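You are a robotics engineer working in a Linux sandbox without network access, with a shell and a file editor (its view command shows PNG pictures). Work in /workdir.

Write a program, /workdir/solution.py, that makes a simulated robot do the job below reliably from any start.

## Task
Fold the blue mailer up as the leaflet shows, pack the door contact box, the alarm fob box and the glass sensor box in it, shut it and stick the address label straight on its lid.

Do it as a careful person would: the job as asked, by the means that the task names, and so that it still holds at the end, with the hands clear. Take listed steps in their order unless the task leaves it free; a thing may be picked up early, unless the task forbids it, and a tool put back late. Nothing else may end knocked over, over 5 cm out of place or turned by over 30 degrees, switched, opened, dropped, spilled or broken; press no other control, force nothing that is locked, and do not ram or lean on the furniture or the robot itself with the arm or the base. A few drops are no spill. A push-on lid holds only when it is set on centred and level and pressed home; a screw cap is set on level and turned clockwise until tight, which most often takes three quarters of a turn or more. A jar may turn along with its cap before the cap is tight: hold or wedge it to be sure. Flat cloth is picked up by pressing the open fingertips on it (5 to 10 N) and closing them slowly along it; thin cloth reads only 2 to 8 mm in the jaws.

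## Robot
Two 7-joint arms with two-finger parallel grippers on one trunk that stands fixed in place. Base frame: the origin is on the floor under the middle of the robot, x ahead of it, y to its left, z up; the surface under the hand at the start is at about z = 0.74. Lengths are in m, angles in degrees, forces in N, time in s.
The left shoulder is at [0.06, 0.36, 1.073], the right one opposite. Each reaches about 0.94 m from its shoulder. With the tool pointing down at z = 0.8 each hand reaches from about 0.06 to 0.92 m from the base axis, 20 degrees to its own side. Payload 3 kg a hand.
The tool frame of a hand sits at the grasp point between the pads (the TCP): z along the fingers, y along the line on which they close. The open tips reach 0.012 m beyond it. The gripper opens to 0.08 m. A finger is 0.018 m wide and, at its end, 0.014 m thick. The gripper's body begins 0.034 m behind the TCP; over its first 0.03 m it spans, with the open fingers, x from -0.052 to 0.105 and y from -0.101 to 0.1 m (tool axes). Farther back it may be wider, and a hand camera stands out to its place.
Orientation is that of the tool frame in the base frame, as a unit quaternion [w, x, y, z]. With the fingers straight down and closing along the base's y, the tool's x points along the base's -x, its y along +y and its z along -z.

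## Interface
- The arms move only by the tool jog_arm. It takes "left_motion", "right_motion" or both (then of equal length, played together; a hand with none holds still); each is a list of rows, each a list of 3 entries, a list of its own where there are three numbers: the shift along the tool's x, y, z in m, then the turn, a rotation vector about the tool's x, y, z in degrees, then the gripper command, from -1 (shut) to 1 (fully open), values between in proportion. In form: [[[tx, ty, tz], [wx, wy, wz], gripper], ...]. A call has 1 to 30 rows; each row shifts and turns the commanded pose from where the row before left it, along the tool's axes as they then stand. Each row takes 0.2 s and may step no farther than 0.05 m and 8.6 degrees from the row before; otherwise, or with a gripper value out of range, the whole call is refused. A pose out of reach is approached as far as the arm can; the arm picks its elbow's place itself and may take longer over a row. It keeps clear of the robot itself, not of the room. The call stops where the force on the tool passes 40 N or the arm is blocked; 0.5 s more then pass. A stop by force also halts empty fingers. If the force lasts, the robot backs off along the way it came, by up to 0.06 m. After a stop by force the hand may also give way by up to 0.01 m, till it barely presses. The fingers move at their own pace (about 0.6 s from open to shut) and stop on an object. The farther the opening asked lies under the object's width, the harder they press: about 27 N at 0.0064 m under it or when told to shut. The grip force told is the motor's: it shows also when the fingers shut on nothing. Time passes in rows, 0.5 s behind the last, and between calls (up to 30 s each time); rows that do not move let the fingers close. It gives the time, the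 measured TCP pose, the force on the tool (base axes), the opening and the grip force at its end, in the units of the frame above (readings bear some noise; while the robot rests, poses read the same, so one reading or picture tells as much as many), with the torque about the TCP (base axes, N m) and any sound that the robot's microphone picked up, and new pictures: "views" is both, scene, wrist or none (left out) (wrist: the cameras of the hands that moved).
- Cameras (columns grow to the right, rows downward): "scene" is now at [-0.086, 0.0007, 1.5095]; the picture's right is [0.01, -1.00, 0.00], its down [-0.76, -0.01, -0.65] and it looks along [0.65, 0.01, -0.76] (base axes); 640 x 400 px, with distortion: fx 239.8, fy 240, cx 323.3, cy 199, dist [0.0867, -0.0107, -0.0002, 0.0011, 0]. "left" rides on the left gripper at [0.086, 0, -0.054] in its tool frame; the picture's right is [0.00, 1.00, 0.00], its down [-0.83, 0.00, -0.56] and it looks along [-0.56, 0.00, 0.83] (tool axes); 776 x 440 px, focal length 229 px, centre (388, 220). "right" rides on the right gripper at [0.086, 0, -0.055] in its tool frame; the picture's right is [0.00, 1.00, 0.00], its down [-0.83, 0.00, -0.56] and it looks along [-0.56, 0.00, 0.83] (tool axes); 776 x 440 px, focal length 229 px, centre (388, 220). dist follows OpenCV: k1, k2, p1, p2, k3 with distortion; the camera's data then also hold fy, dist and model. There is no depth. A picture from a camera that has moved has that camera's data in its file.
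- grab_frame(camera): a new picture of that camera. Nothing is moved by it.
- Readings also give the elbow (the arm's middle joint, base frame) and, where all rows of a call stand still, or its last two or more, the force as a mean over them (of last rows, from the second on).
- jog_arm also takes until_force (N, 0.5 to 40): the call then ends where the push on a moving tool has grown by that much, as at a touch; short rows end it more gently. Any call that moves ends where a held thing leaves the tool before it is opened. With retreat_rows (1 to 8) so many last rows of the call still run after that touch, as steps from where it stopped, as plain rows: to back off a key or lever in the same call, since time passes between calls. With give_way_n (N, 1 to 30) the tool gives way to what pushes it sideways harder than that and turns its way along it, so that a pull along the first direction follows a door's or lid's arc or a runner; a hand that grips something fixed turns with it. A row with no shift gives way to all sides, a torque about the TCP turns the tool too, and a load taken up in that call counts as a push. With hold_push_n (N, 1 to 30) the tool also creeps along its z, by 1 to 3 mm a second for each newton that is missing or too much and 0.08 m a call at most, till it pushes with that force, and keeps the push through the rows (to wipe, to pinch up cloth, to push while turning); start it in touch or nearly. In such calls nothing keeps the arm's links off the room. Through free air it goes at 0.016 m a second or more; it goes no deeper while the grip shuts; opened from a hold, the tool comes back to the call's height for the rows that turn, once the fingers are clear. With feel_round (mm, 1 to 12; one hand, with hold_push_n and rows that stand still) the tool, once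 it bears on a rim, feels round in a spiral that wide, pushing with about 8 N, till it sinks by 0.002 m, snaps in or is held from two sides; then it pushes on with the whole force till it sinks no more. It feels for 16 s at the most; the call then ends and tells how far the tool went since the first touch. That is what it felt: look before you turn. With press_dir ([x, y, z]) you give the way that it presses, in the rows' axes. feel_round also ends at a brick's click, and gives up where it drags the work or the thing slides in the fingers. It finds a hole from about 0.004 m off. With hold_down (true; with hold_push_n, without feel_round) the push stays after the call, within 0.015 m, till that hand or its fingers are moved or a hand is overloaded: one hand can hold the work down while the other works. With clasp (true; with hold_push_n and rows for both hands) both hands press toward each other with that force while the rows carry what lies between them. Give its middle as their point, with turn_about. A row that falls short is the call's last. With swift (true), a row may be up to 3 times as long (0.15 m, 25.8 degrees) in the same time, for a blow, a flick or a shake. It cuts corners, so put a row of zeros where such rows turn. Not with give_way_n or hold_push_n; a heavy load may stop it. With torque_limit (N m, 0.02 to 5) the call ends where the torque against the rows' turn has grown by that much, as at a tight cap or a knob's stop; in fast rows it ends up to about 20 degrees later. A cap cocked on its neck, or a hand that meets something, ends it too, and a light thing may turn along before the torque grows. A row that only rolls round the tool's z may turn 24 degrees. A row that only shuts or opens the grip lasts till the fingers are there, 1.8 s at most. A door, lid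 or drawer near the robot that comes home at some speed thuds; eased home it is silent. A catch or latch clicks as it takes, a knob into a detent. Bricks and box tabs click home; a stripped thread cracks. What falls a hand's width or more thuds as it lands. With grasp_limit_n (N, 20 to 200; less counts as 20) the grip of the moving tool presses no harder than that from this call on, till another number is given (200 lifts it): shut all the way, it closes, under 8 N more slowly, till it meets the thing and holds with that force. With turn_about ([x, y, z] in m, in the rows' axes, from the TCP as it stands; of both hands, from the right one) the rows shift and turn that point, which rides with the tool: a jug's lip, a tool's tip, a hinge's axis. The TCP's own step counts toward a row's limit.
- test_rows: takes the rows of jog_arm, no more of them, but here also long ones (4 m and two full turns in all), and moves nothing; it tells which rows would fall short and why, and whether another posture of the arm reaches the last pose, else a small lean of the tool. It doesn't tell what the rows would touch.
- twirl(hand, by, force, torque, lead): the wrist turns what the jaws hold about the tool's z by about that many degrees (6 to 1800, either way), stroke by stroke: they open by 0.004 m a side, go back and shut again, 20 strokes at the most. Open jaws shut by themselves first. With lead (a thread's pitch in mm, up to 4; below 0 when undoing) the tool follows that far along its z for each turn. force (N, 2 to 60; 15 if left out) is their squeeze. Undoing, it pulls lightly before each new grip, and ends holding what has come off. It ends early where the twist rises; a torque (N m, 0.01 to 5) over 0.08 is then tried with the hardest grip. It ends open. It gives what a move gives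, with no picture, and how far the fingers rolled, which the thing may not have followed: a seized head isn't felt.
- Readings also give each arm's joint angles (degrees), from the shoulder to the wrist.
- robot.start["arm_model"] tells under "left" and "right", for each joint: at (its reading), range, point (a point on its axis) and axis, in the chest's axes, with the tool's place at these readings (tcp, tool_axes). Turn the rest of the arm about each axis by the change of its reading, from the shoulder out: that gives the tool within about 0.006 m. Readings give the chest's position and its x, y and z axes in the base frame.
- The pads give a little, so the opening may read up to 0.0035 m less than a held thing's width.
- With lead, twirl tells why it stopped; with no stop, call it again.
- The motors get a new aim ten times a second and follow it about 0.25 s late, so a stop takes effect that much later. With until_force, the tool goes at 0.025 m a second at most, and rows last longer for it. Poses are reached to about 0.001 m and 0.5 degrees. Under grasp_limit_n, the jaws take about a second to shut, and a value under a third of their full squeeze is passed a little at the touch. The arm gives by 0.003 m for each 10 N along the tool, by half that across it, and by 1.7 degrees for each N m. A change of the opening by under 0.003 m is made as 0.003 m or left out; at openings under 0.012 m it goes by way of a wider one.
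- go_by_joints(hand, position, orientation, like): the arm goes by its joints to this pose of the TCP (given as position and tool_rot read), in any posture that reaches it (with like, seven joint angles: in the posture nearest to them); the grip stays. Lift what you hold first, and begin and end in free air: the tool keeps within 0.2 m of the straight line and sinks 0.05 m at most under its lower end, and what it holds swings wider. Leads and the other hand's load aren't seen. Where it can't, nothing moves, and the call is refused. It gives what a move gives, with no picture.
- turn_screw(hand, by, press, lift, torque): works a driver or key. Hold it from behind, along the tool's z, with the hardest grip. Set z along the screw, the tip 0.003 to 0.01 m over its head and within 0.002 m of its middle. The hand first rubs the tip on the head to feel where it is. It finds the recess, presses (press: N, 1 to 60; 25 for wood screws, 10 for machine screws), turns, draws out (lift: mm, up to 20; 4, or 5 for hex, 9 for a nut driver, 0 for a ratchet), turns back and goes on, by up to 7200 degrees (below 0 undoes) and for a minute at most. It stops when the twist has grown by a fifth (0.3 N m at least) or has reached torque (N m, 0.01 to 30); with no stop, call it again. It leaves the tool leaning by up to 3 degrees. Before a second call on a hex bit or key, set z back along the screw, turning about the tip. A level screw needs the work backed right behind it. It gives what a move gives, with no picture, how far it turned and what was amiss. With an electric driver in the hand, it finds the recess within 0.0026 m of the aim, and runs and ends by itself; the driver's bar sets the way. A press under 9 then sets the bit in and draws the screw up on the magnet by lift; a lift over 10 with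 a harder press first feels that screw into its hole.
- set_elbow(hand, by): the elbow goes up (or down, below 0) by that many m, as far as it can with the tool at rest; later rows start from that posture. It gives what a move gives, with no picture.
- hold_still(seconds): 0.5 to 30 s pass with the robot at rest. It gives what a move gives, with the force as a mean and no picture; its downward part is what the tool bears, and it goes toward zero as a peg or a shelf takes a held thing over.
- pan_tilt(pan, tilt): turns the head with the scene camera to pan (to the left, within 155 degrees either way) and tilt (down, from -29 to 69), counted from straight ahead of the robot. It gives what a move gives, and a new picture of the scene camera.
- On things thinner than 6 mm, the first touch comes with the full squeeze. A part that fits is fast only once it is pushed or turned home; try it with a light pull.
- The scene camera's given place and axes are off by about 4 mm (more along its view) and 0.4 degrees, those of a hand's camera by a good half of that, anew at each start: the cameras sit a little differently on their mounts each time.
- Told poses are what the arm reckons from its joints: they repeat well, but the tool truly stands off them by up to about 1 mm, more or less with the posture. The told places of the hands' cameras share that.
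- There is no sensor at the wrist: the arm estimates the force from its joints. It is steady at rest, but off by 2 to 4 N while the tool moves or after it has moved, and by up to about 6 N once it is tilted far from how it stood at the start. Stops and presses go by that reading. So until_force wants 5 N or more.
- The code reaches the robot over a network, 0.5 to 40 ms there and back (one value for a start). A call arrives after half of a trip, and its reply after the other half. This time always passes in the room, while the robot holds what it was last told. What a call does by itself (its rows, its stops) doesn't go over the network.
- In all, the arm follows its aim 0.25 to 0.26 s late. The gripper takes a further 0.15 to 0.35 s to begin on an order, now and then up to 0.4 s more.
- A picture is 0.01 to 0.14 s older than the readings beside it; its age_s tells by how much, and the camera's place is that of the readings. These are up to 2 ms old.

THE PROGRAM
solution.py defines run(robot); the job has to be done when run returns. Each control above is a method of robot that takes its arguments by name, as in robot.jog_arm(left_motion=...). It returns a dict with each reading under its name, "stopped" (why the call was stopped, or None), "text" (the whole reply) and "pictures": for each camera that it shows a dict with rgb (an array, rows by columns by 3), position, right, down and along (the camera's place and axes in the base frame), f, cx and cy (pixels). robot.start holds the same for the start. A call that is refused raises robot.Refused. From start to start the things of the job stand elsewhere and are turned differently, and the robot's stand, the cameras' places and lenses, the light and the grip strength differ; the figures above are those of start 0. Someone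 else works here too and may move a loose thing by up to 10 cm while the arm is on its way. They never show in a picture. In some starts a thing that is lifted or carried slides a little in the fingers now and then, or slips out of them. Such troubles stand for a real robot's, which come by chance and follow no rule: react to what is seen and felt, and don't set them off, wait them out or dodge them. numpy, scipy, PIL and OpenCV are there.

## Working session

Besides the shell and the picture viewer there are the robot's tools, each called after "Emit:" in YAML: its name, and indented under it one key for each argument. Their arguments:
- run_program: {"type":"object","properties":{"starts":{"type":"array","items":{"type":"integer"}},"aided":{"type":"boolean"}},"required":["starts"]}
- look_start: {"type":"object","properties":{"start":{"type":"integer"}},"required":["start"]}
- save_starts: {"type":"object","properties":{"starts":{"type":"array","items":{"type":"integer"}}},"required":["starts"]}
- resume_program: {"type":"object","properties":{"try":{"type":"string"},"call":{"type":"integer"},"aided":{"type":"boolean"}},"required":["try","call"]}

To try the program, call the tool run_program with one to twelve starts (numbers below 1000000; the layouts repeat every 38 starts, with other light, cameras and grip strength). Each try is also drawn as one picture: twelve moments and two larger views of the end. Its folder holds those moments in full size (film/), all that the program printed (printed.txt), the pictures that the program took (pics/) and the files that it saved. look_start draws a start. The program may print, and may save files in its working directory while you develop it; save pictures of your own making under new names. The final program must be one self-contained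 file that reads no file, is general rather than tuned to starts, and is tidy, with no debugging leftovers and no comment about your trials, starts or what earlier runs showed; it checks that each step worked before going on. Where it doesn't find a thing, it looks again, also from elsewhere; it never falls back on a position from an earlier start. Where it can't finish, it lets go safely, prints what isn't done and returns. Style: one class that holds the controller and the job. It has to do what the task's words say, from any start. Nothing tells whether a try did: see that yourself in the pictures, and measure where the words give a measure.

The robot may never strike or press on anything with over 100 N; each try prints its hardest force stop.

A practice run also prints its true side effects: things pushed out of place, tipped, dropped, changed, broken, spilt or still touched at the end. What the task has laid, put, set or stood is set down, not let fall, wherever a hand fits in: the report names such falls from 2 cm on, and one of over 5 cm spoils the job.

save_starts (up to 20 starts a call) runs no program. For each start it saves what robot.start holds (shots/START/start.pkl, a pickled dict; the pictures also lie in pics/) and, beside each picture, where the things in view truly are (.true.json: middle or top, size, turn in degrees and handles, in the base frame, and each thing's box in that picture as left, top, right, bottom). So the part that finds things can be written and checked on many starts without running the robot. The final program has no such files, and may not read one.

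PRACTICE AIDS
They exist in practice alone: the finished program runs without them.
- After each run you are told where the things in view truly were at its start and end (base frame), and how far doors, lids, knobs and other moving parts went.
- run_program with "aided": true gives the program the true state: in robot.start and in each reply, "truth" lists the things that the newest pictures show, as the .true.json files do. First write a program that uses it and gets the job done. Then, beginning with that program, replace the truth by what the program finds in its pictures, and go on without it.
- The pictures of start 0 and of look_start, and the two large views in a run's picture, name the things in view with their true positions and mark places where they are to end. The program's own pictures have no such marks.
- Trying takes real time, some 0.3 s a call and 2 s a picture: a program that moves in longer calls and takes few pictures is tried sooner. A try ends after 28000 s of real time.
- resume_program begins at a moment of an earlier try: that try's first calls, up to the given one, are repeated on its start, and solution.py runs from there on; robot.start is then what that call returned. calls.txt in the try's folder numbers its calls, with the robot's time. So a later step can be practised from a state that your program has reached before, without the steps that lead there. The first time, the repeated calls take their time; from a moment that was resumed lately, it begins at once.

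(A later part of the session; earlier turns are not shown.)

```bash
cd /workdir; ls; wc -l sol.py; sed -n 1,420p sol.py
```

```text
__pycache__
aid.py
arm.py
crop.py
dev.py
e1.py
e2.py
e3.py
e4.py
ed.py
edges.pkl
fmap.py
geo.py
lay.py
lg.sh
lib.py
m0.png
m1.png
meas.py
model.py
mont.py
off.py
ortho.py
pics
runs
shots
sim.py
sol.py
sol_070.py
sol_old.py
solution.py
stages.py
start0
state
summ.py
t1.py
t10.py
t11.py
t12.py
t13.py
t14.py
t15.py
t16.py
t17.py
t18.py
t19.py
t2.py
t20.py
t21.py
t22.py
t3.py
t4.py
t5.py
t6.py
t7.py
t8.py
t9.py
1200 sol.py
"""Folds a roll-end mailer, packs three boxes into it, shuts it and labels it.

Lengths are in mm, angles in degrees. Moves are written in the frame of the thing that is worked on:
the origin on the table under its middle, X to the right, Y away from the robot, Z up. The steps on
the mailer can be mirrored: the "near" hand is the one on the +X side, the "far" hand the other one.
A pose is (x, y, yaw) in the base frame; at a yaw of SQUARE a thing faces the robot.
"""
import contextlib
import itertools
import re

import cv2
import numpy as np
from scipy.spatial.transform import Rotation

HANDS = ("left", "right")
TABLE = 740.0
SQUARE = -90.0
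SHOULDERS = {"left": (60, 360, 1073), "right": (60, -360, 1073)}
POSTURE = [20, -10, 0, 135, 15, 50, -85]
POSTURE_FLIPPED = [-80, 30, 70, 150, -130, 40, 20]
TRIES = 4
TCP, TIP = (0, 0, 0), (0, 0, 12)

# name: (width, length, height, tint, X in the mailer), in the order of packing
GOODS = {"door contact box": (36, 85, 18, "white", 49),
         "alarm fob box": (44, 70, 17, "black", -45),
         "glass sensor box": (42, 75, 18, "brown", 4)}
TRAY, TRAY_FLOOR = (150, 250, 12), 4
LABEL, LABEL_HEIGHT = (60, 90), 75
FEEDER, FEEDER_Y = (120, 118), 38
LID_HEIGHT = 71.5

# A room is the table that card and hands sweep, as (X from, X to, Y from, Y to) with the depth needed
# behind the mailer's middle, then the place that suits the arms best and how far off it will do.
LID_ROOM = [(-285, 252, -70, 105), (-240, 205, 105, 265)], 330, (470, -10), (45, 110)
LEFT_ROOM = [(-285, 252, -125, 105)], 170, (470, -10), (45, 110)
BOX_ROOM = [(-100, 370, -125, 75), (-100, 275, 75, 280)], 220, (465, 80), (30, 70)


# ---------------------------------------------------------------------- geometry

def vec(*values):
    return np.array(values, float)


def turn(axis, angle):
    return cv2.Rodrigues(vec(*axis) * np.radians(angle))[0]


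def rx(angle):
    return turn((1, 0, 0), angle)


def ry(angle):
    return turn((0, 1, 0), angle)


def rz(angle):
    return turn((0, 0, 1), angle)


def cos(angle):
    return np.cos(np.radians(angle))


def sin(angle):
    return np.sin(np.radians(angle))


def sweep(start, end, step):
    """The values after start up to end, at most step apart."""
    return np.linspace(start, end, int(np.ceil(abs(end - start) / step)) + 1)[1:]


def placed(pose, points):
    """Points of a thing's frame in the base frame."""
    return np.asarray(points, float) @ rz(pose[2]).T + (pose[0], pose[1], TABLE)


def local(pose, points):
    return (np.asarray(points, float) - (pose[0], pose[1], TABLE)) @ rz(pose[2])


def rectangle(width, length, z=0.0, y=0.0):
    return vec((1, -1, 0), (1, 1, 0), (-1, 1, 0), (-1, -1, 0)) * (width / 2, length / 2, 0) + (0, y, z)


def cuboid(width, length, bottom, top):
    low, high = rectangle(width, length, bottom), rectangle(width, length, top)
    return [high] + [vec(low[i - 1], low[i], high[i], high[i - 1]) for i in range(4)]


def distance_to(points, pose, size):
    """How far the nearest point lies outside a rectangle on the table; below 0 inside it."""
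    beyond = np.abs(local(pose, points)[..., :2]) - vec(*size[:2]) / 2
    return (np.linalg.norm(np.maximum(beyond, 0), axis=-1) + np.minimum(beyond.max(-1), 0)).min(-1)


# Fingers down. ACROSS closes along X with the camera in front; ALONG closes along Y with the camera
# at +X, ALONG_FAR with the camera at -X.
ACROSS = vec((0, -1, 0), (-1, 0, 0), (0, 0, -1))
ALONG, ALONG_FAR = rz(90) @ ACROSS, rz(-90) @ ACROSS


def mirrored(outline):
    return [(-x, y) for x, y in outline[::-1]]


def blank_panels():
    """name: (parent, point on the crease, axis of the crease, outline), all on the flat blank."""
    def whole(half):
        return half + mirrored(half)

    panels = {
        "base": (None, None, None, whole([(93.2, -59), (93.2, 59)])),
        "front": ("base", (0, -59), (-1, 0), whole([(4, -119), (9, -123), (11, -129), (90, -129), (90, -59)])),
        "back": ("base", (0, 59), (1, 0), whole([(90, 59), (90, 130)])),
        "lid": ("back", (0, 130), (1, 0), whole([(82.5, 130), (82.5, 244.6)])),
        "flap": ("lid", (0, 244.6), (1, 0), whole([(77.5, 244.6), (77.5, 292), (75, 301), (68, 308), (58, 310.5)])),
    }
    ear = [(90, 62), (141, 62.5), (145, 66), (145, 112), (120, 126), (90, 128)]
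    wing = [(82, 134), (95, 136), (108, 142), (120, 151), (132, 164), (144.5, 182), (144.5, 217), (82, 239)]
    for side, sign in (("+", 1), ("-", -1)):
        for name, parent, x, outline in (
                ("outer", "base", 93.2, [(93.2, -60), (164.3, -60), (164.3, 60), (93.2, 60)]),
                ("top", "outer" + side, 164.3, [(164.3, -56), (171.1, -56), (171.1, 56), (164.3, 56)]),
                ("inner", "top" + side, 171.1, [(171.1, -56), (241, -53), (241, 53), (171.1, 56)]),
                ("front ear", "front", 89.9, [(x, -y) for x, y in ear[::-1]]),
                ("back ear", "back", 89.9, ear),
                ("wing", "lid", 82, wing)):
            panels[name + side] = (parent, (sign * x, 0), (0, -sign), outline if sign > 0 else mirrored(outline))
    return panels


PANELS = blank_panels()
CREASES = list(PANELS)[1:]


def folded(angles, name):
    """Rotation and shift that carry a point of a panel from the flat blank to the folded mailer."""
    parent, point, axis, _ = PANELS[name]
    if parent is None:
        return np.eye(3), np.zeros(3)
    rot, shift = folded(angles, parent)
    hinge, pivot = turn((*axis, 0), angles.get(name, 0)), vec(*point, 1.5)
    return rot @ hinge, rot @ (pivot - hinge @ pivot) + shift


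def on_panel(angles, name, x, y, z=0):
    """Where a point of the flat blank goes; z = 0 is the outside of the card, z = 3 its inside."""
    rot, shift = folded(angles, name)
    return rot @ vec(x, y, z) + shift


def mailer_faces(angles):
    faces = []
    for name, (_, _, _, outline) in PANELS.items():
        rot, shift = folded(angles, name)
        outside = vec(*outline) @ rot.T[:2] + shift
        faces += [outside + 3 * rot[:, 2], outside[::-1]]
    return faces


# ---------------------------------------------------------------------- pictures
# A shape is a list of faces, each counter-clockwise as seen from outside. A view is a dict with the
# camera's data, the picture (1 is the grey of the table) and the mask of what the robot hides in it.

def ramp(value, low, high):
    return np.clip((value - low) / (high - low), 0, 1)


def tinted(view, tint):
    """How much each pixel looks like a tint, from 0 to 1; print on it is filled in."""
    if tint not in view:
        r, g, b = np.moveaxis(view["colour"], 2, 0)
        warmth = (g - b) / (g + 0.1)
        if tint == "blue":
            like = ramp((b - r) / (b + r + 0.1), 0.08, 0.3)
        elif tint == "yellow":
            like = ramp(warmth, 0.45, 0.6)
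        elif tint == "white":
            like = ramp(np.minimum(r, b), 0.6, 1.0)
        elif tint == "black":
            like = ramp(view["colour"].max(2), 0.65, 0.4) * ramp(b - r, 0.14, 0.07)
        else:
            like = ramp(warmth, 0.08, 0.18) * ramp(warmth, 0.55, 0.38) * ramp(r, 0.4, 0.55)
            like = cv2.morphologyEx(like, cv2.MORPH_OPEN, np.ones((3, 3)))
        size = 1 if tint == "blue" else 7
        view[tint] = cv2.morphologyEx(like, cv2.MORPH_CLOSE, np.ones((size, size))).astype(np.float32)
    return view[tint]


def project(view, points):
    seen = (points - view["position"]) @ view["axes"].T
    return seen[..., :2] / np.maximum(seen[..., 2:], 15) * view["f"] + view["centre"]


def corrected(view, error):
    """The view with its camera shifted and turned by its mount's error."""
    return {**view, "position": view["position"] + error[:3] @ view["axes"], "axes": turn(error[3:], 1) @ view["axes"]}


def sample(image, pixels, outside=0):
    return cv2.remap(image, pixels.astype(np.float32), None, cv2.INTER_LINEAR, borderValue=outside)


def cover(view, polygons):
    mask = np.zeros_like(view["hidden"])
    for polygon in polygons:
        cv2.fillPoly(mask, [np.int32(np.round(polygon * 8))], 1, shift=3)
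    return mask


def silhouette(view, faces):
    """Points on the outline of a shape in a view, as weights of its corners, and the outward normals there."""
    polygons = [project(view, face) for face in faces]
    corners = np.concatenate(polygons)
    unit, weights, normals, first = np.eye(len(corners)), [], [], 0
    for polygon in polygons:
        if cv2.contourArea(polygon.astype(np.float32), True) < 0:
            for i, (dx, dy) in enumerate(np.roll(polygon, -1, 0) - polygon):
                count = min(int(np.hypot(dx, dy) / 5), 40)
                shares = (np.arange(count)[:, None] + 0.5) / max(count, 1)
                weights.append((1 - shares) * unit[first + i] + shares * unit[first + (i + 1) % len(polygon)])
                normals += [vec(-dy, dx) / np.hypot(dx, dy)] * count
        first += len(polygon)
    if not normals:
        return unit[:0], np.zeros((0, 2))
    weights, normals = np.concatenate(weights), np.array(normals)
    across = project(view, weights @ np.concatenate(faces))[:, None] + normals[:, None] * vec(-3, 2, 5)[:, None]
    inside, *outside = sample(cover(view, polygons), across).T
    keep = (inside > 0.5) & (sum(outside) < 0.1) & (sample(view["hidden"], across, 1).max(1) < 0.1)
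    return weights[keep], normals[keep]


def edges(image, pixels, normals, reach):
    """Where the tint ends along each normal, and whether it clearly does."""
    steps = np.arange(-reach - 3, reach + 4.0)
    profile = sample(image, pixels[:, None] + normals[:, None] * steps[:, None])
    drop = np.stack([profile[:, i:i + 3].mean(1) - profile[:, i + 4:i + 7].mean(1) for i in range(2 * reach + 1)], 1)
    best = np.argmax(drop - 0.2 * np.abs(steps[3:-3]) / reach, 1)
    window = np.take_along_axis(profile, best[:, None] + np.arange(7), 1)
    fall = np.maximum(-np.diff(window), 0) + 1e-6
    offset = steps[3 + best] + fall @ np.arange(-2.5, 3) / fall.sum(1)
    return pixels + normals * offset[:, None], drop[np.arange(len(best)), best] > 0.45


def fit(views, tint, shape, guess, spread, camera=lambda view, values: view):
    """Fits the outline of shape(values) to the pictures. Gives the values and the share of the outline found."""
    values, weight = vec(*guess), 1 / np.square(vec(*spread, 0.5))
    for reach in (12, 8, 6, 4, 3, 3):
        faces, matches, tried = shape(values), [], 0
        for view in views:
            weights, normals = silhouette(camera(view, values), faces)
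            tried += len(normals)
            if len(normals):
                pixels = project(camera(view, values), weights @ np.concatenate(faces))
                targets, clear = edges(tinted(view, tint), pixels, normals, reach)
                matches.append((view, weights[clear], normals[clear], targets[clear]))
        if tried < 15:
            return values, 0.0

        def misses(trial):
            corners = np.concatenate(shape(trial))
            return np.concatenate([np.sum((project(camera(view, trial), weights @ corners) - targets) * normals, 1)
                                   for view, weights, normals, targets in matches])

        miss = misses(values)
        slopes = [(misses(values + change) - miss) / 0.05 for change in 0.05 * np.eye(len(values))]
        slopes = np.stack(slopes + [np.ones_like(miss)], 1)  # the last one is the blur that widens every outline
        step = np.zeros(len(weight))
        for _ in range(6):
            trusted = slopes.T * 0.5 / (1 + np.square((miss + slopes @ step) / (reach / 4)))
            step = np.linalg.solve(trusted @ slopes + np.diag(weight), weight * vec(*(guess - values), 0) - trusted @ miss)
        values += step[:-1]
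    return values, np.sum(np.abs(miss + slopes @ step) < 1.5) / tried


def search(views, tint, faces, guess, reach, turns, cell):
    """The pose within reach and turns of a guess at which the tint lies inside a shape's outline and not outside it."""
    count, yaws = int(reach / cell), np.arange(-turns, turns + 1, 5.0)
    score = np.zeros((len(yaws), 2 * count + 1, 2 * count + 1), np.float32)
    for view in views:
        wide = {**view, "f": view["f"] * 0.7, "hidden": np.zeros_like(view["hidden"])}
        shape = [placed(guess, face) for face in faces]
        weights, normals = silhouette(wide, shape)
        points = weights @ np.concatenate(shape)
        low = np.flatnonzero(points[:, 2] < TABLE + 110)
        if len(low) == 0:
            continue
        low = low[::len(low) // 120 + 1]
        points, normals = points[low], normals[low]
        slope = np.stack([project(wide, points + axis) - project(wide, points) for axis in np.eye(3)[:2]], 1)
        outward = np.einsum("nij,nj->ni", slope, normals)
        outward *= 2 * cell / np.linalg.norm(outward, axis=1, keepdims=True)
        middles, heights = points[:, :2] - guess[:2], np.round(points[:, 2] / cell) * cell
        border = int(np.linalg.norm(middles, axis=1).max() / cell) + 4
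        line = np.arange(-count - border, count + border + 1) * cell
        x, y = np.meshgrid(guess[0] + line, guess[1] + line, indexing="ij")
        evidence = (2 * tinted(view, tint) - 1) * (1 - view["hidden"])
        layers = {z: sample(evidence, project(view, np.stack([x, y, np.full_like(x, z)], -1))) for z in set(heights)}
        for total, yaw in zip(score, yaws):
            for sign in (1, -1):
                cells = np.round((middles - sign * outward) @ rz(yaw)[:2, :2].T / cell).astype(int) + border
                for (i, j), z in zip(cells, heights):
                    total += sign * layers[z][i:i + 2 * count + 1, j:j + 2 * count + 1]
    k, i, j = np.unravel_index(np.argmax(score), score.shape)
    return guess + vec((i - count) * cell, (j - count) * cell, yaws[k])


def locate(views, tint, faces, guess, reach, turns, cell):
    """The pose of a rigid thing, or None if the pictures do not show it."""
    rough = search(views, tint, faces, guess, reach, turns, cell)
    pose, found = fit(views, tint, lambda values: [placed(values, face) for face in faces], rough, (20, 20, 10))
    return pose if found > 0.55 else None


def overlap(views, faces):
    """How many more blue pixels than others a shape covers."""
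    return sum(np.vdot(cover(view, [project(view, face) for face in faces]),
                       (2 * tinted(view, "blue") - 1) * (1 - view["hidden"])) for view in views)


def table_edge(views, pose):
    """How near to the robot the table reaches in front of a pose: beyond it there is neither grey nor blue."""
    x, y = np.meshgrid(np.arange(pose[0], 200, -4), pose[1] + np.arange(-250, 251, 10), indexing="ij")
    seen = table = 0
    for view in views:
        pixels = project(view, np.stack([x, y, np.full_like(x, TABLE)], -1))
        r, _, b = np.moveaxis(sample(view["colour"], pixels), 2, 0)
        visible = sample(view["hidden"], pixels, 1) < 0.5
        seen, table = seen + visible.sum(1), table + (visible & (b > 0.5) & (r < 1.15 * b)).sum(1)
    return x[np.argmax(np.append(table[:-1] <= 0.5 * seen[:-1], True)), 0]


def hand_parts(gap):
    """The corners of the fingers and the body of a hand, then of its camera and wrist, in the tool frame."""
    finger = [(-1, 13), (15, 13), (28, -36), (-1, -36)]
    blocks = [((-56, 30), (-103, 103), (-100, -33)), ((30, 120), (-25, 25), (-100, -45)), ((-55, 55), (-55, 55), (-300, -100))]
    return ([vec(*[(x, sign * (gap / 2 + y), z) for x in (-11, 11) for y, z in finger]) for sign in (1, -1)]
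            + [vec(*itertools.product(*block)) for block in blocks])


class Trouble(Exception):
    """A step did not work."""


class Packer:
    def __init__(self, robot):
        self.robot = robot
        self.now = dict(robot.start)
        self.aim = {hand: self.pose(hand) for hand in HANDS}
        self.gap = {hand: self.now[hand + "_width"] * 1000 for hand in HANDS}
        self.mount_error = {hand: np.zeros(6) for hand in HANDS}
        self.clicks = 0
        self.side = 1
        self.frame = self.mailer = vec(500, 0, SQUARE)
        self.angles, self.locked = {}, {}
        self.pinning, self.way_out = None, []
        self.holding, self.taken_at = None, None
        self.tray = self.feeder = self.free_span = None
        self.views = []

    # ------------------------------------------------------------------ controller

    def call(self, control, **arguments):
        try:
            reply = getattr(self.robot, control)(**arguments)
        except self.robot.Refused as refusal:
            self.aim = {hand: self.pose(hand) for hand in HANDS}
            raise Trouble(str(refusal)) from refusal
        self.now.update(reply)
        self.clicks += sum(line.count("click") for line in reply["text"].splitlines() if line.startswith("heard"))
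        return reply

    def pose(self, hand):
        w, x, y, z = self.now[hand + "_tool_rot"]
        return vec(*self.now[hand + "_position"]) * 1000, Rotation.from_quat([x, y, z, w]).as_matrix()

    @property
    def near(self):
        return "right" if self.side > 0 else "left"

    @property
    def far(self):
        return "left" if self.side > 0 else "right"

    @property
    def free_hands(self):
        return [hand for hand in HANDS if hand not in (self.holding, self.pinning and self.pinning[0])]

    @property
    def axes(self):
        return rz(self.frame[2]) * (self.side, 1, 1)

    def at(self, point, rot, gap=None, part=TIP):
        """The waypoint that puts a part of the hand (tool frame) on a point."""
        rot = self.axes @ rot
        return placed(self.frame, vec(*point) * (self.side, 1, 1)) - rot @ vec(*part), rot * (1, self.side, 1), gap

    def on(self, angles, panel, point, rot, gap, part=TIP):
        """Like at, with the point and the orientation given for the flat blank and carried along with a panel."""
        return self.at(on_panel(angles, panel, *point), folded(angles, panel)[0] @ rot, gap, part)

    def by(self, hand, *shift, gap=None):
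        return self.aim[hand][0] + self.axes @ vec(*shift), self.aim[hand][1], gap

    def where(self, hand, part=TIP):
        position, rot = self.pose(hand)
        return local(self.frame, position + rot @ (vec(*part) * (1, self.side, 1))) * (self.side, 1, 1)

    def force(self, hand):
        return self.axes.T @ vec(*self.now[hand + "_contact_force"])

    def width(self, hand):
        return self.now[hand + "_width"] * 1000

    def path(self, ways, step):
        """Row-sized steps through the waypoints of one or both hands, slowing down before each waypoint."""
```

```bash
cd /workdir; sed -n 420,830p sol.py
```

```text
        """Row-sized steps through the waypoints of one or both hands, slowing down before each waypoint."""
        last = {hand: (*self.aim[hand], self.gap[hand]) for hand in ways}
        steps, heading = {hand: [] for hand in ways}, []
        for index in range(max(map(len, ways.values()))):
            legs, fast, slow = {}, 1.0, 1.0
            for hand, way in ways.items():
                (p0, r0, g0), (p1, r1, g1) = last[hand], way[min(index, len(way) - 1)]
                twist = Rotation.from_matrix(r0.T @ r1).as_rotvec(degrees=True)
                last[hand] = (p1, r1, g0 if g1 is None else g1)
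                legs[hand] = (p0, r0, g0, twist)
                length, angle = np.linalg.norm(p1 - p0), np.linalg.norm(twist)
                fast, slow = max(fast, length / step, angle / 8), max(slow, length / 5, angle / 4)
            rest = [0.0]
            while rest[-1] < 1 - 1e-6:
                rest.append(rest[-1] + min(1 / fast, max(1 / slow, 0.7 * rest[-1])))
            heading += [index] * (len(rest) - 1)
            for hand, (p0, r0, g0, twist) in legs.items():
                p1, _, g1 = last[hand]
                for share in 1 - vec(*rest[-2::-1]) / rest[-1]:
                    steps[hand].append((p0 + (p1 - p0) * share, r0 @ turn(twist, share), g0 + (g1 - g0) * share))
        return steps, heading

    def rows(self, hand, steps):
        """The rows of jog_arm for these steps; the hand's aim becomes the last of them."""
        rows = []
        for position, rot, gap in steps:
            p0, r0 = self.aim[hand]
            rows.append([(r0.T @ (position - p0) / 1000).tolist(),
                         Rotation.from_matrix(r0.T @ rot).as_rotvec(degrees=True).tolist(),
                         float(np.clip(gap / 40 - 1, -1, 1))])
            self.aim[hand], self.gap[hand] = (position, rot), gap
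        return rows

    def move(self, near=None, far=None, step=40.0, **options):
        """Moves through waypoints (position, rotation, gap). True if until_force ended the move."""
        ways = {hand: way if isinstance(way, list) else [way]
                for hand, way in ((self.near, near), (self.far, far)) if way is not None}
        steps, heading = self.path(ways, step)
        for first in range(0, len(heading), 30):
            motions = {hand + "_motion": self.rows(hand, steps[hand][first:first + 30]) for hand in ways}
            reply = self.call("jog_arm", **motions, **options)
            stopped = reply["stopped"] or ""
            if stopped or "out of reach" in reply["text"]:
                self.aim.update({hand: self.pose(hand) for hand in ways})
                if "as much as was asked" in stopped:
                    return True
                if "left the tool" not in stopped:
                    raise Trouble(stopped or "a pose is out of reach")
                index = heading[first + int(re.search(r"row (\d+)", stopped)[1]) - 1]
                rest = [ways[hand][min(index, len(ways[hand]) - 1):] if hand in ways else None
                        for hand in (self.near, self.far)]
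                return self.move(*rest, step, **options)
        return False

    def go(self, hand, way, **options):
        return self.move(**{"near" if hand == self.near else "far": way}, **options)

    def push(self, hand, newton, direction, shifts, **options):
        """Keeps a push along a direction while the hand makes these shifts."""
        position, rot = self.aim[hand]
        steps = [(position + self.axes @ shift, rot, self.gap[hand]) for shift in np.cumsum(shifts, axis=0)]
        direction = rot.T @ self.axes @ vec(*direction)
        reply = self.call("jog_arm", **{hand + "_motion": self.rows(hand, steps)}, hold_push_n=newton,
                          press_dir=(direction / np.linalg.norm(direction)).tolist(), **options)
        self.aim[hand] = self.pose(hand)
        if reply["stopped"]:
            raise Trouble(reply["stopped"])

    def leave(self, hand, *shift):
        """Backs off into free air, where the measured pose is the commanded one again."""
        self.go(hand, self.by(hand, *shift))
        self.aim[hand] = self.pose(hand)

    def withdraw(self, hand, length):
        position, rot = self.aim[hand]
        self.go(hand, (position - length * rot[:, 2], rot, None))

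    def grip(self, hand, gap, **options):
        self.go(hand, [self.by(hand, 0, 0, 0, gap=gap)] * 3, **options)

    def wait(self, seconds):
        self.call("hold_still", seconds=seconds)

    def swing_arm(self, hand, waypoint, posture):
        """Goes through free air by the joints, to end in the posture nearest to the given one."""
        position, rot = waypoint[:2]
        self.call("go_by_joints", hand=hand, position=(position / 1000).tolist(), like=posture,
                  orientation=np.roll(Rotation.from_matrix(rot).as_quat(), 1).tolist())
        self.aim[hand] = self.pose(hand)

    def stretch(self, hand, waypoint):
        """How far the wrist is from the shoulder at a waypoint."""
        return np.linalg.norm(waypoint[0] - 210 * waypoint[1][:, 2] - SHOULDERS[hand])

    def park(self, *hands):
        """Lifts hands to where each looks at the mailer from its own side, and puts their arms in order."""
        ways = {}
        for hand in hands:
            sign = 1 if hand == "right" else -1
            rot = rz(SQUARE) @ ry(25 * sign) @ rz(90 * sign) @ ACROSS
            position = placed((max(self.mailer[0], 430), self.mailer[1], SQUARE), (155 * sign, 0, 310))
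            if np.linalg.norm(position - self.aim[hand][0]) > 30:
                rise = max(0, TABLE + 200 - self.aim[hand][0][2])
                ways[hand] = [self.by(hand, 0, 0, rise), (position, rot, 0 if hand == self.holding else 80)]
        if ways:
            with contextlib.suppress(Trouble):
                self.move(ways.get(self.near), ways.get(self.far))
        for hand, (_, goal) in ways.items():
            joints = self.now[hand + "_joint angles"]
            if abs(joints[2]) > 25 or abs(joints[4]) > 75 or np.linalg.norm(self.aim[hand][0] - goal[0]) > 5:
                self.swing_arm(hand, goal, POSTURE)

    def pin(self, name, newton, points, rot, gap, part=TIP):
        """The far hand comes down through the points and keeps pressing on the mailer under the last one."""
        if self.pinning == (self.far, name):
            return
        self.unpin()
        way, before = [self.at(point, rot, gap, part) for point in points], self.mailer
        self.move(far=way)
        self.pinning, self.way_out = (self.far, name), way[-2::-1]
        self.move(far=self.by(self.far, 0, 0, -6), step=1.5)
        # A leaning hand gives most along its fingers, so it creeps half that way.
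        self.push(self.far, newton, rot[:, 2] + (0, 0, -1), np.zeros((6, 3)), hold_down=True)
        if self.aim[self.near][0][2] > TABLE + 280 and not self.holding:
            self.look()
        if np.any(np.abs(self.mailer - before) > (7, 7, 4)):
            raise Trouble("the mailer has moved")

    def unpin(self):
        if self.pinning:
            (hand, _), self.pinning = self.pinning, None
            self.leave(hand, 0, 0, 28)
            self.go(hand, self.way_out)
            self.park(hand)

    def back_off(self):
        """Lets go of the mailer and takes the hands out of the way; a box or the label stays in the hand."""
        for hand in HANDS:
            if self.pinning is None or hand != self.pinning[0]:
                self.aim[hand] = self.pose(hand)
                if self.aim[hand][0][2] < TABLE + 280:
                    with contextlib.suppress(Trouble):
                        if hand != self.holding:
                            self.grip(hand, min(self.width(hand) + 12, 80), grasp_limit_n=200)
                        self.withdraw(hand, 70)
                    self.aim[hand] = self.pose(hand)
                self.park(hand)
        self.unpin()

    # ------------------------------------------------------------------ looking

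    def view(self, hand):
        picture = self.call("grab_frame", camera=hand)["pictures"][hand]
        rgb = picture["rgb"].astype(np.float32)
        view = corrected({"hand": hand, "hidden": np.zeros(rgb.shape[:2], np.float32),
                          "position": vec(*picture["position"]) * 1000, "f": picture["f"],
                          "axes": vec(picture["right"], picture["down"], picture["along"]),
                          "centre": vec(picture["cx"], picture["cy"]) - 0.5}, self.mount_error[hand])
        parts = []
        for other in HANDS:
            position, rot = self.pose(other)
            parts += [position + part @ rot.T for part in hand_parts(self.width(other))[:3 if other == hand else 5]]
        parts = [project(view, part) for part in parts if (part.mean(0) - view["position"]) @ view["axes"][2] > 0]
        view["hidden"] = cover(view, [cv2.convexHull(part.astype(np.float32)) for part in parts])
        # The grey body of the hand along the picture's lower edge shows the colour cast, the table the brightness.
        balanced = rgb / (np.median(rgb[-25:, 200:-200], (0, 1)) + 1)
        grey = (balanced.min(2) > 0.75 * balanced.max(2)) & (rgb.max(2) > 70) & (view["hidden"] == 0)
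        view["colour"] = rgb / np.median(rgb[grey] if grey.any() else rgb[:, 0], 0)
        return view

    def survey(self):
        """Finds the flat blank, the tray and the label feeder. The blank also shows how the cameras sit on the hands."""
        blank, views = mailer_faces({}), []
        for x, y in ((500, 0), (440, 100), (560, -100)):
            self.frame = vec(x, y, SQUARE)
            self.move(self.at((170, 0, 310), ACROSS, 80), self.at((-170, 0, 310), ACROSS, 80))
            views = [self.view(hand) for hand in HANDS]
            pose = locate(views, "blue", blank, self.frame, 260, 70, 6)
            if pose is not None:
                break
        else:
            raise Trouble("the mailer is not in sight")
        self.mailer = pose
        self.park(*HANDS)
        both = views + [self.view(hand) for hand in HANDS]
        values, found = fit(both, "blue", lambda values: [placed(values, face) for face in blank],
                            [*pose] + [0] * 12, [10, 10, 5] + [2.5, 2.5, 3, 0.25, 0.25, 0.25] * 2,
                            lambda view, values: corrected(view, values[3:].reshape(2, 6)[HANDS.index(view["hand"])]))
        if found < 0.7:
            raise Trouble("the mailer has moved")
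        self.mount_error = {hand: self.mount_error[hand] + error for hand, error in zip(HANDS, values[3:].reshape(2, 6))}
        self.frame = self.mailer = values[:3]
        self.free_span = table_edge(both[2:], self.mailer), placed(self.mailer, np.concatenate(blank))[:, 0].max()
        self.tray = self.find("left", "the tray", "yellow", [rectangle(*TRAY)], vec(530, 400, SQUARE), 250, 90, 5, views[:1])
        label = self.find("right", "the label", "white", [rectangle(*LABEL, LABEL_HEIGHT)], vec(530, -360, SQUARE),
                          220, 60, 3, views[1:])
        self.feeder = vec(*placed(label, (0, FEEDER_Y, 0))[:2], label[2])
        self.park(*HANDS)

    def find(self, hand, name, tint, faces, guess, reach, turns, cell, views=()):
        """The pose of a thing near a guess. If the views do not show it, the hand looks from several places."""
        pose = locate(views, tint, faces, guess, reach, turns, cell) if views else None
        for shift in ((0, 0), (-90, 60), (-90, -60), (60, 0)):
            if pose is None:
                self.go(hand, (placed((*guess[:2], 0), (*shift, 310)), rz(SQUARE) @ ACROSS, 80))
                pose = locate([self.view(hand)], tint, faces, guess, reach, turns, cell)
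        if pose is None:
            raise Trouble(name + " is not in sight")
        return pose

    def look(self, expected=None):
        """Finds the mailer and the angles of its creases, of which some are expected to have changed."""
        expected = {self.named(name): angle for name, angle in (expected or {}).items()}

        def shape(pose, angles):
            return [placed(pose, face) for face in mailer_faces({**angles, **self.locked})]

        def refined(pose, angles):
            values, found = fit(views, "blue", lambda values: shape(values[:3], dict(zip(angles, values[3:]))),
                                [*pose, *angles.values()], [15, 15, 8] + [4] * len(angles))
            return values[:3], dict(zip(angles, values[3:])), found

        def explained(angles):
            pose = search(views, "blue", mailer_faces({**angles, **self.locked}), self.mailer, reach, 25, 5)
            pose, angles, found = refined(pose, angles)
            scanned = dict(angles)
            for name in expected:
                scores = {angle: overlap(views, shape(pose, {**scanned, name: angle})) - 4 * abs(angle - scanned[name])
                          for angle in scanned[name] + np.arange(-120, 121, 8) if -70 < angle < 130}
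                scanned[name] = max(scores, key=scores.get)
            if scanned != angles:
                pose, angles, found = refined(pose, scanned)
            return overlap(views, shape(pose, angles)), pose, angles, found

        for reach in (130, 260):
            self.park(*self.free_hands)
            views = [self.view(hand) for hand in self.free_hands]
            score, pose, angles, found = explained({**self.angles, **expected})
            if expected:
                unchanged = explained({**dict.fromkeys(expected, 0.0), **self.angles})
                if unchanged[0] > score + 150:
                    score, pose, angles, found = unchanged
            if found > 0.5:
                self.frame = self.mailer = pose
                self.angles, self.views = angles, views
                return found
            self.unpin()
        raise Trouble("the mailer is not in sight")

    def named(self, name):
        """In the steps, + marks the creases on the near hand's side."""
        return name if self.side > 0 else name.translate(str.maketrans("+-", "-+"))

    def angle(self, name):
        return {**self.angles, **self.locked}.get(self.named(name), 0.0)

    # ------------------------------------------------------------------ folding

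    def achieve(self, goal, done, act, expected=None):
        """Acts and looks at the mailer until a goal is reached."""
        for _ in range(TRIES):
            if done():
                return
            try:
                act()
            except Trouble as trouble:
                print(f"Could not {goal} at this try: {trouble}")
                self.back_off()
            self.look(expected)
        if not done():
            raise Trouble("could not " + goal)

    def crease(self, act, least, expected, room=None):
        """Folds until the first of the expected creases stays at an angle of at least that much."""
        name = next(iter(expected))

        def prepared():
            if room:
                self.make_room(*room)
            act()

        self.achieve("fold the crease " + self.named(name), lambda: self.angle(name) >= least, prepared, expected)

    def make_room(self, areas, depth, best, leeway):
        """Sees to it that the mailer faces the robot, well on the table and clear of the other things."""
        swept = [(x, y, 0) for x0, x1, y0, y1 in areas for x in np.linspace(x0, x1, 24) for y in np.linspace(y0, y1, 8)]
        first = self.free_span[0] + 75
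        last = max(self.free_span[1] - depth, first)

        def clearance(pose):
            points = placed(pose, swept)
            return min(distance_to(points, self.tray, TRAY), distance_to(points, self.feeder, FEEDER), 14)

        def merit(pose):
            return clearance(pose) - np.sum(np.square((pose[:2] - best) / leeway))

        goal = max((vec(x, y, SQUARE) for x in np.linspace(first, last, 30) for y in range(-250, 251, 5)), key=merit)

        def in_place():
            return (clearance(self.mailer) > clearance(goal) - 9 and first - 12 < self.mailer[0] < last + 12
                    and np.all(np.abs(self.mailer - goal) < (*leeway, 7)))

        self.achieve("make room", in_place, lambda: self.carry(goal))

    def carry(self, goal):
        """Takes the mailer by its front wall to another place, with the hand that it goes toward."""
        self.unpin()
        side, start = self.side, self.mailer
        self.side = 1 if goal[1] < start[1] else -1
        try:
            wall = on_panel({"front": self.angle("front")}, "front", 40, -59 - 54, 1.5)
            self.move([self.at(wall + above, ALONG, 40, TCP) for above in ((60, -15, 170), (0, 0, 60), (0, 0, 0))])
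            self.grip(self.near, 0)
            if not 1 < self.width(self.near) < 6:
                raise Trouble("the front wall is not between the fingers")
            way = []
            for share in np.linspace(0, 1, 9):
                self.frame = start + (goal - start) * np.minimum(vec(2, 2, 1) * share, 1)
                way.append(self.at(wall + (0, 0, 2), ALONG, 0, TCP))
            self.move(way + [self.at(wall, ALONG, 0, TCP)], step=12)
            self.mailer = goal
            self.grip(self.near, 40)
            self.move([self.at(wall + above, ALONG, 40, TCP) for above in ((0, 0, 60), (60, -15, 170))])
            self.park(*HANDS)
        finally:
            self.side = side

    def fold(self):
        def ease(side):
            self.side = side
            return min(self.stretch(self.near, self.at((55, -95, 42), rx(32) @ ACROSS)) - 400,
                       805 - self.stretch(self.far, self.at((-45, 18, 3), rx(-35) @ ACROSS)))

        self.side = max((1, -1), key=ease)
        self.crease(self.raise_front, 72, {"front": 86, "front ear+": -10, "front ear-": -10})
        self.side = -1
        self.crease(self.raise_back, 65, {"back": 82, "lid": -18, "wing+": -4, "wing-": -4, "back ear+": -12, "back ear-": -12},
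                    LID_ROOM)
        for self.side, room, wall in ((-1, LEFT_ROOM, 72), (1, BOX_ROOM, 88)):
            self.crease(lambda: self.fold_ear("back"), 78, {"back ear+": 88, "back": wall}, room)
            self.crease(lambda: self.fold_ear("front"), 78, {"front ear+": 88, "front": wall}, room)
            self.crease(lambda: self.upright("front"), 76, {"front": 84})
            self.crease(lambda: self.upright("back"), 76, {"back": 84})
            finished = {"outer+": 90, "top+": 80, "inner+": 100, "front ear+": 90, "back ear+": 90, "front": 88, "back": 88}
            self.crease(self.roll_side, 82, finished, room)
            self.locked.update({self.named(name): angle for name, angle in finished.items()})
            self.angles = {name: angle for name, angle in self.angles.items() if name not in self.locked}

    def peel(self, edge, inward, rot, radius):
        """Lifts a flat panel by the friction of a finger's back on its edge."""
        hand, edge, inward = self.near, vec(*edge, 0), vec(*inward, 0)
        toe = (0, 14 * np.sign(rot[:, 1] @ inward), 12)
        self.move([self.at(edge - back * inward + (0, 0, z), rot, 0, toe) for back, z in ((20, 130), (5, 40), (5, 4))])
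        self.move(self.by(hand, 0, 0, -9), step=0.5, until_force=5)
        if not self.move([self.by(hand, *(length * inward + (0, 0, 0.5))) for length in (1, 14)], step=1, until_force=6):
            raise Trouble("the finger has missed the edge of the card")
        arc = [1.5 * (inward * sin(a) + (0, 0, cos(a))) for a in np.arange(0, 52, np.degrees(1.5 / radius))]
        self.push(hand, 11, inward, [vec(0, 0, 0)] * 5 + arc[:25])
        self.push(hand, 9, inward, arc[25:])

    def raise_front(self):
        x = 55

        def behind(angle):
            reach = np.interp(angle, [50, 135], [56, 48])
            lean = np.interp(angle, [15, 50, 130, 160], [20, 32, 32, 25])
            return self.at(on_panel({"front": angle}, "front", x, -59 - reach), rx(lean) @ ACROSS, 0, (-9, 0, 12))

        self.pin("base", 25, [(-130, 30, 170), (-45, 18, 100), (-45, 18, 14)], rx(-35) @ ACROSS, 0)
        if self.angle("front") < 14:
            self.peel((x, -129), (0, 1), ALONG, 70)
            self.leave(self.near, 0, -35, 0)
        else:
            self.move(self.at((x + 40, -160, 130), ACROSS, 0))
        self.move([self.at((x, -160, 50), rx(20) @ ACROSS), self.at((x, -145, 14), rx(20) @ ACROSS, 0, (-9, 0, 12))]
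                  + [behind(a) for a in sweep(10, 140, 4)])
        self.move([behind(a) for a in sweep(140, 156, 4)], step=2)
        self.wait(3)
        self.move([behind(a) for a in sweep(156, 70, 6)] + [self.at((x + 40, -130, 110), ACROSS)])
        self.park(self.near)
        self.unpin()

    def wing_grip(self, back, lid, wing, gap=0):
        """The near hand on its wing, the fingers slanting 20 degrees toward the back wall."""
        return self.on({"back": back, "lid": lid, "wing+": wing}, "wing+", (132, 211, 1.5), rz(20) @ ry(90) @ ACROSS, gap, TCP)

    def swing(self, *stations):
        """Leads the wing through these angles of back wall, lid and wing."""
        self.move([self.wing_grip(*angles) for start, end in zip(stations, stations[1:])
                   for angles in np.linspace(start, end, 2 + int(np.abs(vec(*end) - start).max() / 3))[1:]])

    def take_wing(self):
        """Pinches the wing, which is first lifted if the lid lies flat. Gives the angles that it is held at."""
        back, lid = self.angle("back"), self.angle("lid")
        if back + lid > 22:
            held = back, lid, np.interp(back + lid, [22, 55], [50, 0])
            position, rot, gap = self.wing_grip(*held, 80)
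            self.move([(position - depth * rot[:, 2], rot, gap) for depth in (80, 0)])
        else:
            held = 0, 0, 60
            self.pin("lid", 25, [(-100, 199, 140), (-62, 199, 70), (-62, 199, 11)], ry(-15) @ ALONG_FAR, 0)
            if self.angle("wing+") < 17:
                self.peel((144.5, 199), (-1, 0), ACROSS, 62)
                self.leave(self.near, 35, 0, 0)
            else:
                self.move(self.at((175, 199, 130), ACROSS))
            rot, pad = ry(-60) @ rz(20) @ ry(90) @ ACROSS, (0, -40, 12)
            under = [self.at(on_panel({"wing+": a}, "wing+", 82 + r, 207), rot, 80, pad)
                     for a, r in zip(np.linspace(17, 60, 12), np.linspace(54, 39, 12))]
            self.move([self.at((165, 207, 40), rot, 80, pad), self.at((152, 207, 14), rot, 80, pad)] + under)
        self.move(self.wing_grip(*held, 12), step=5)
```

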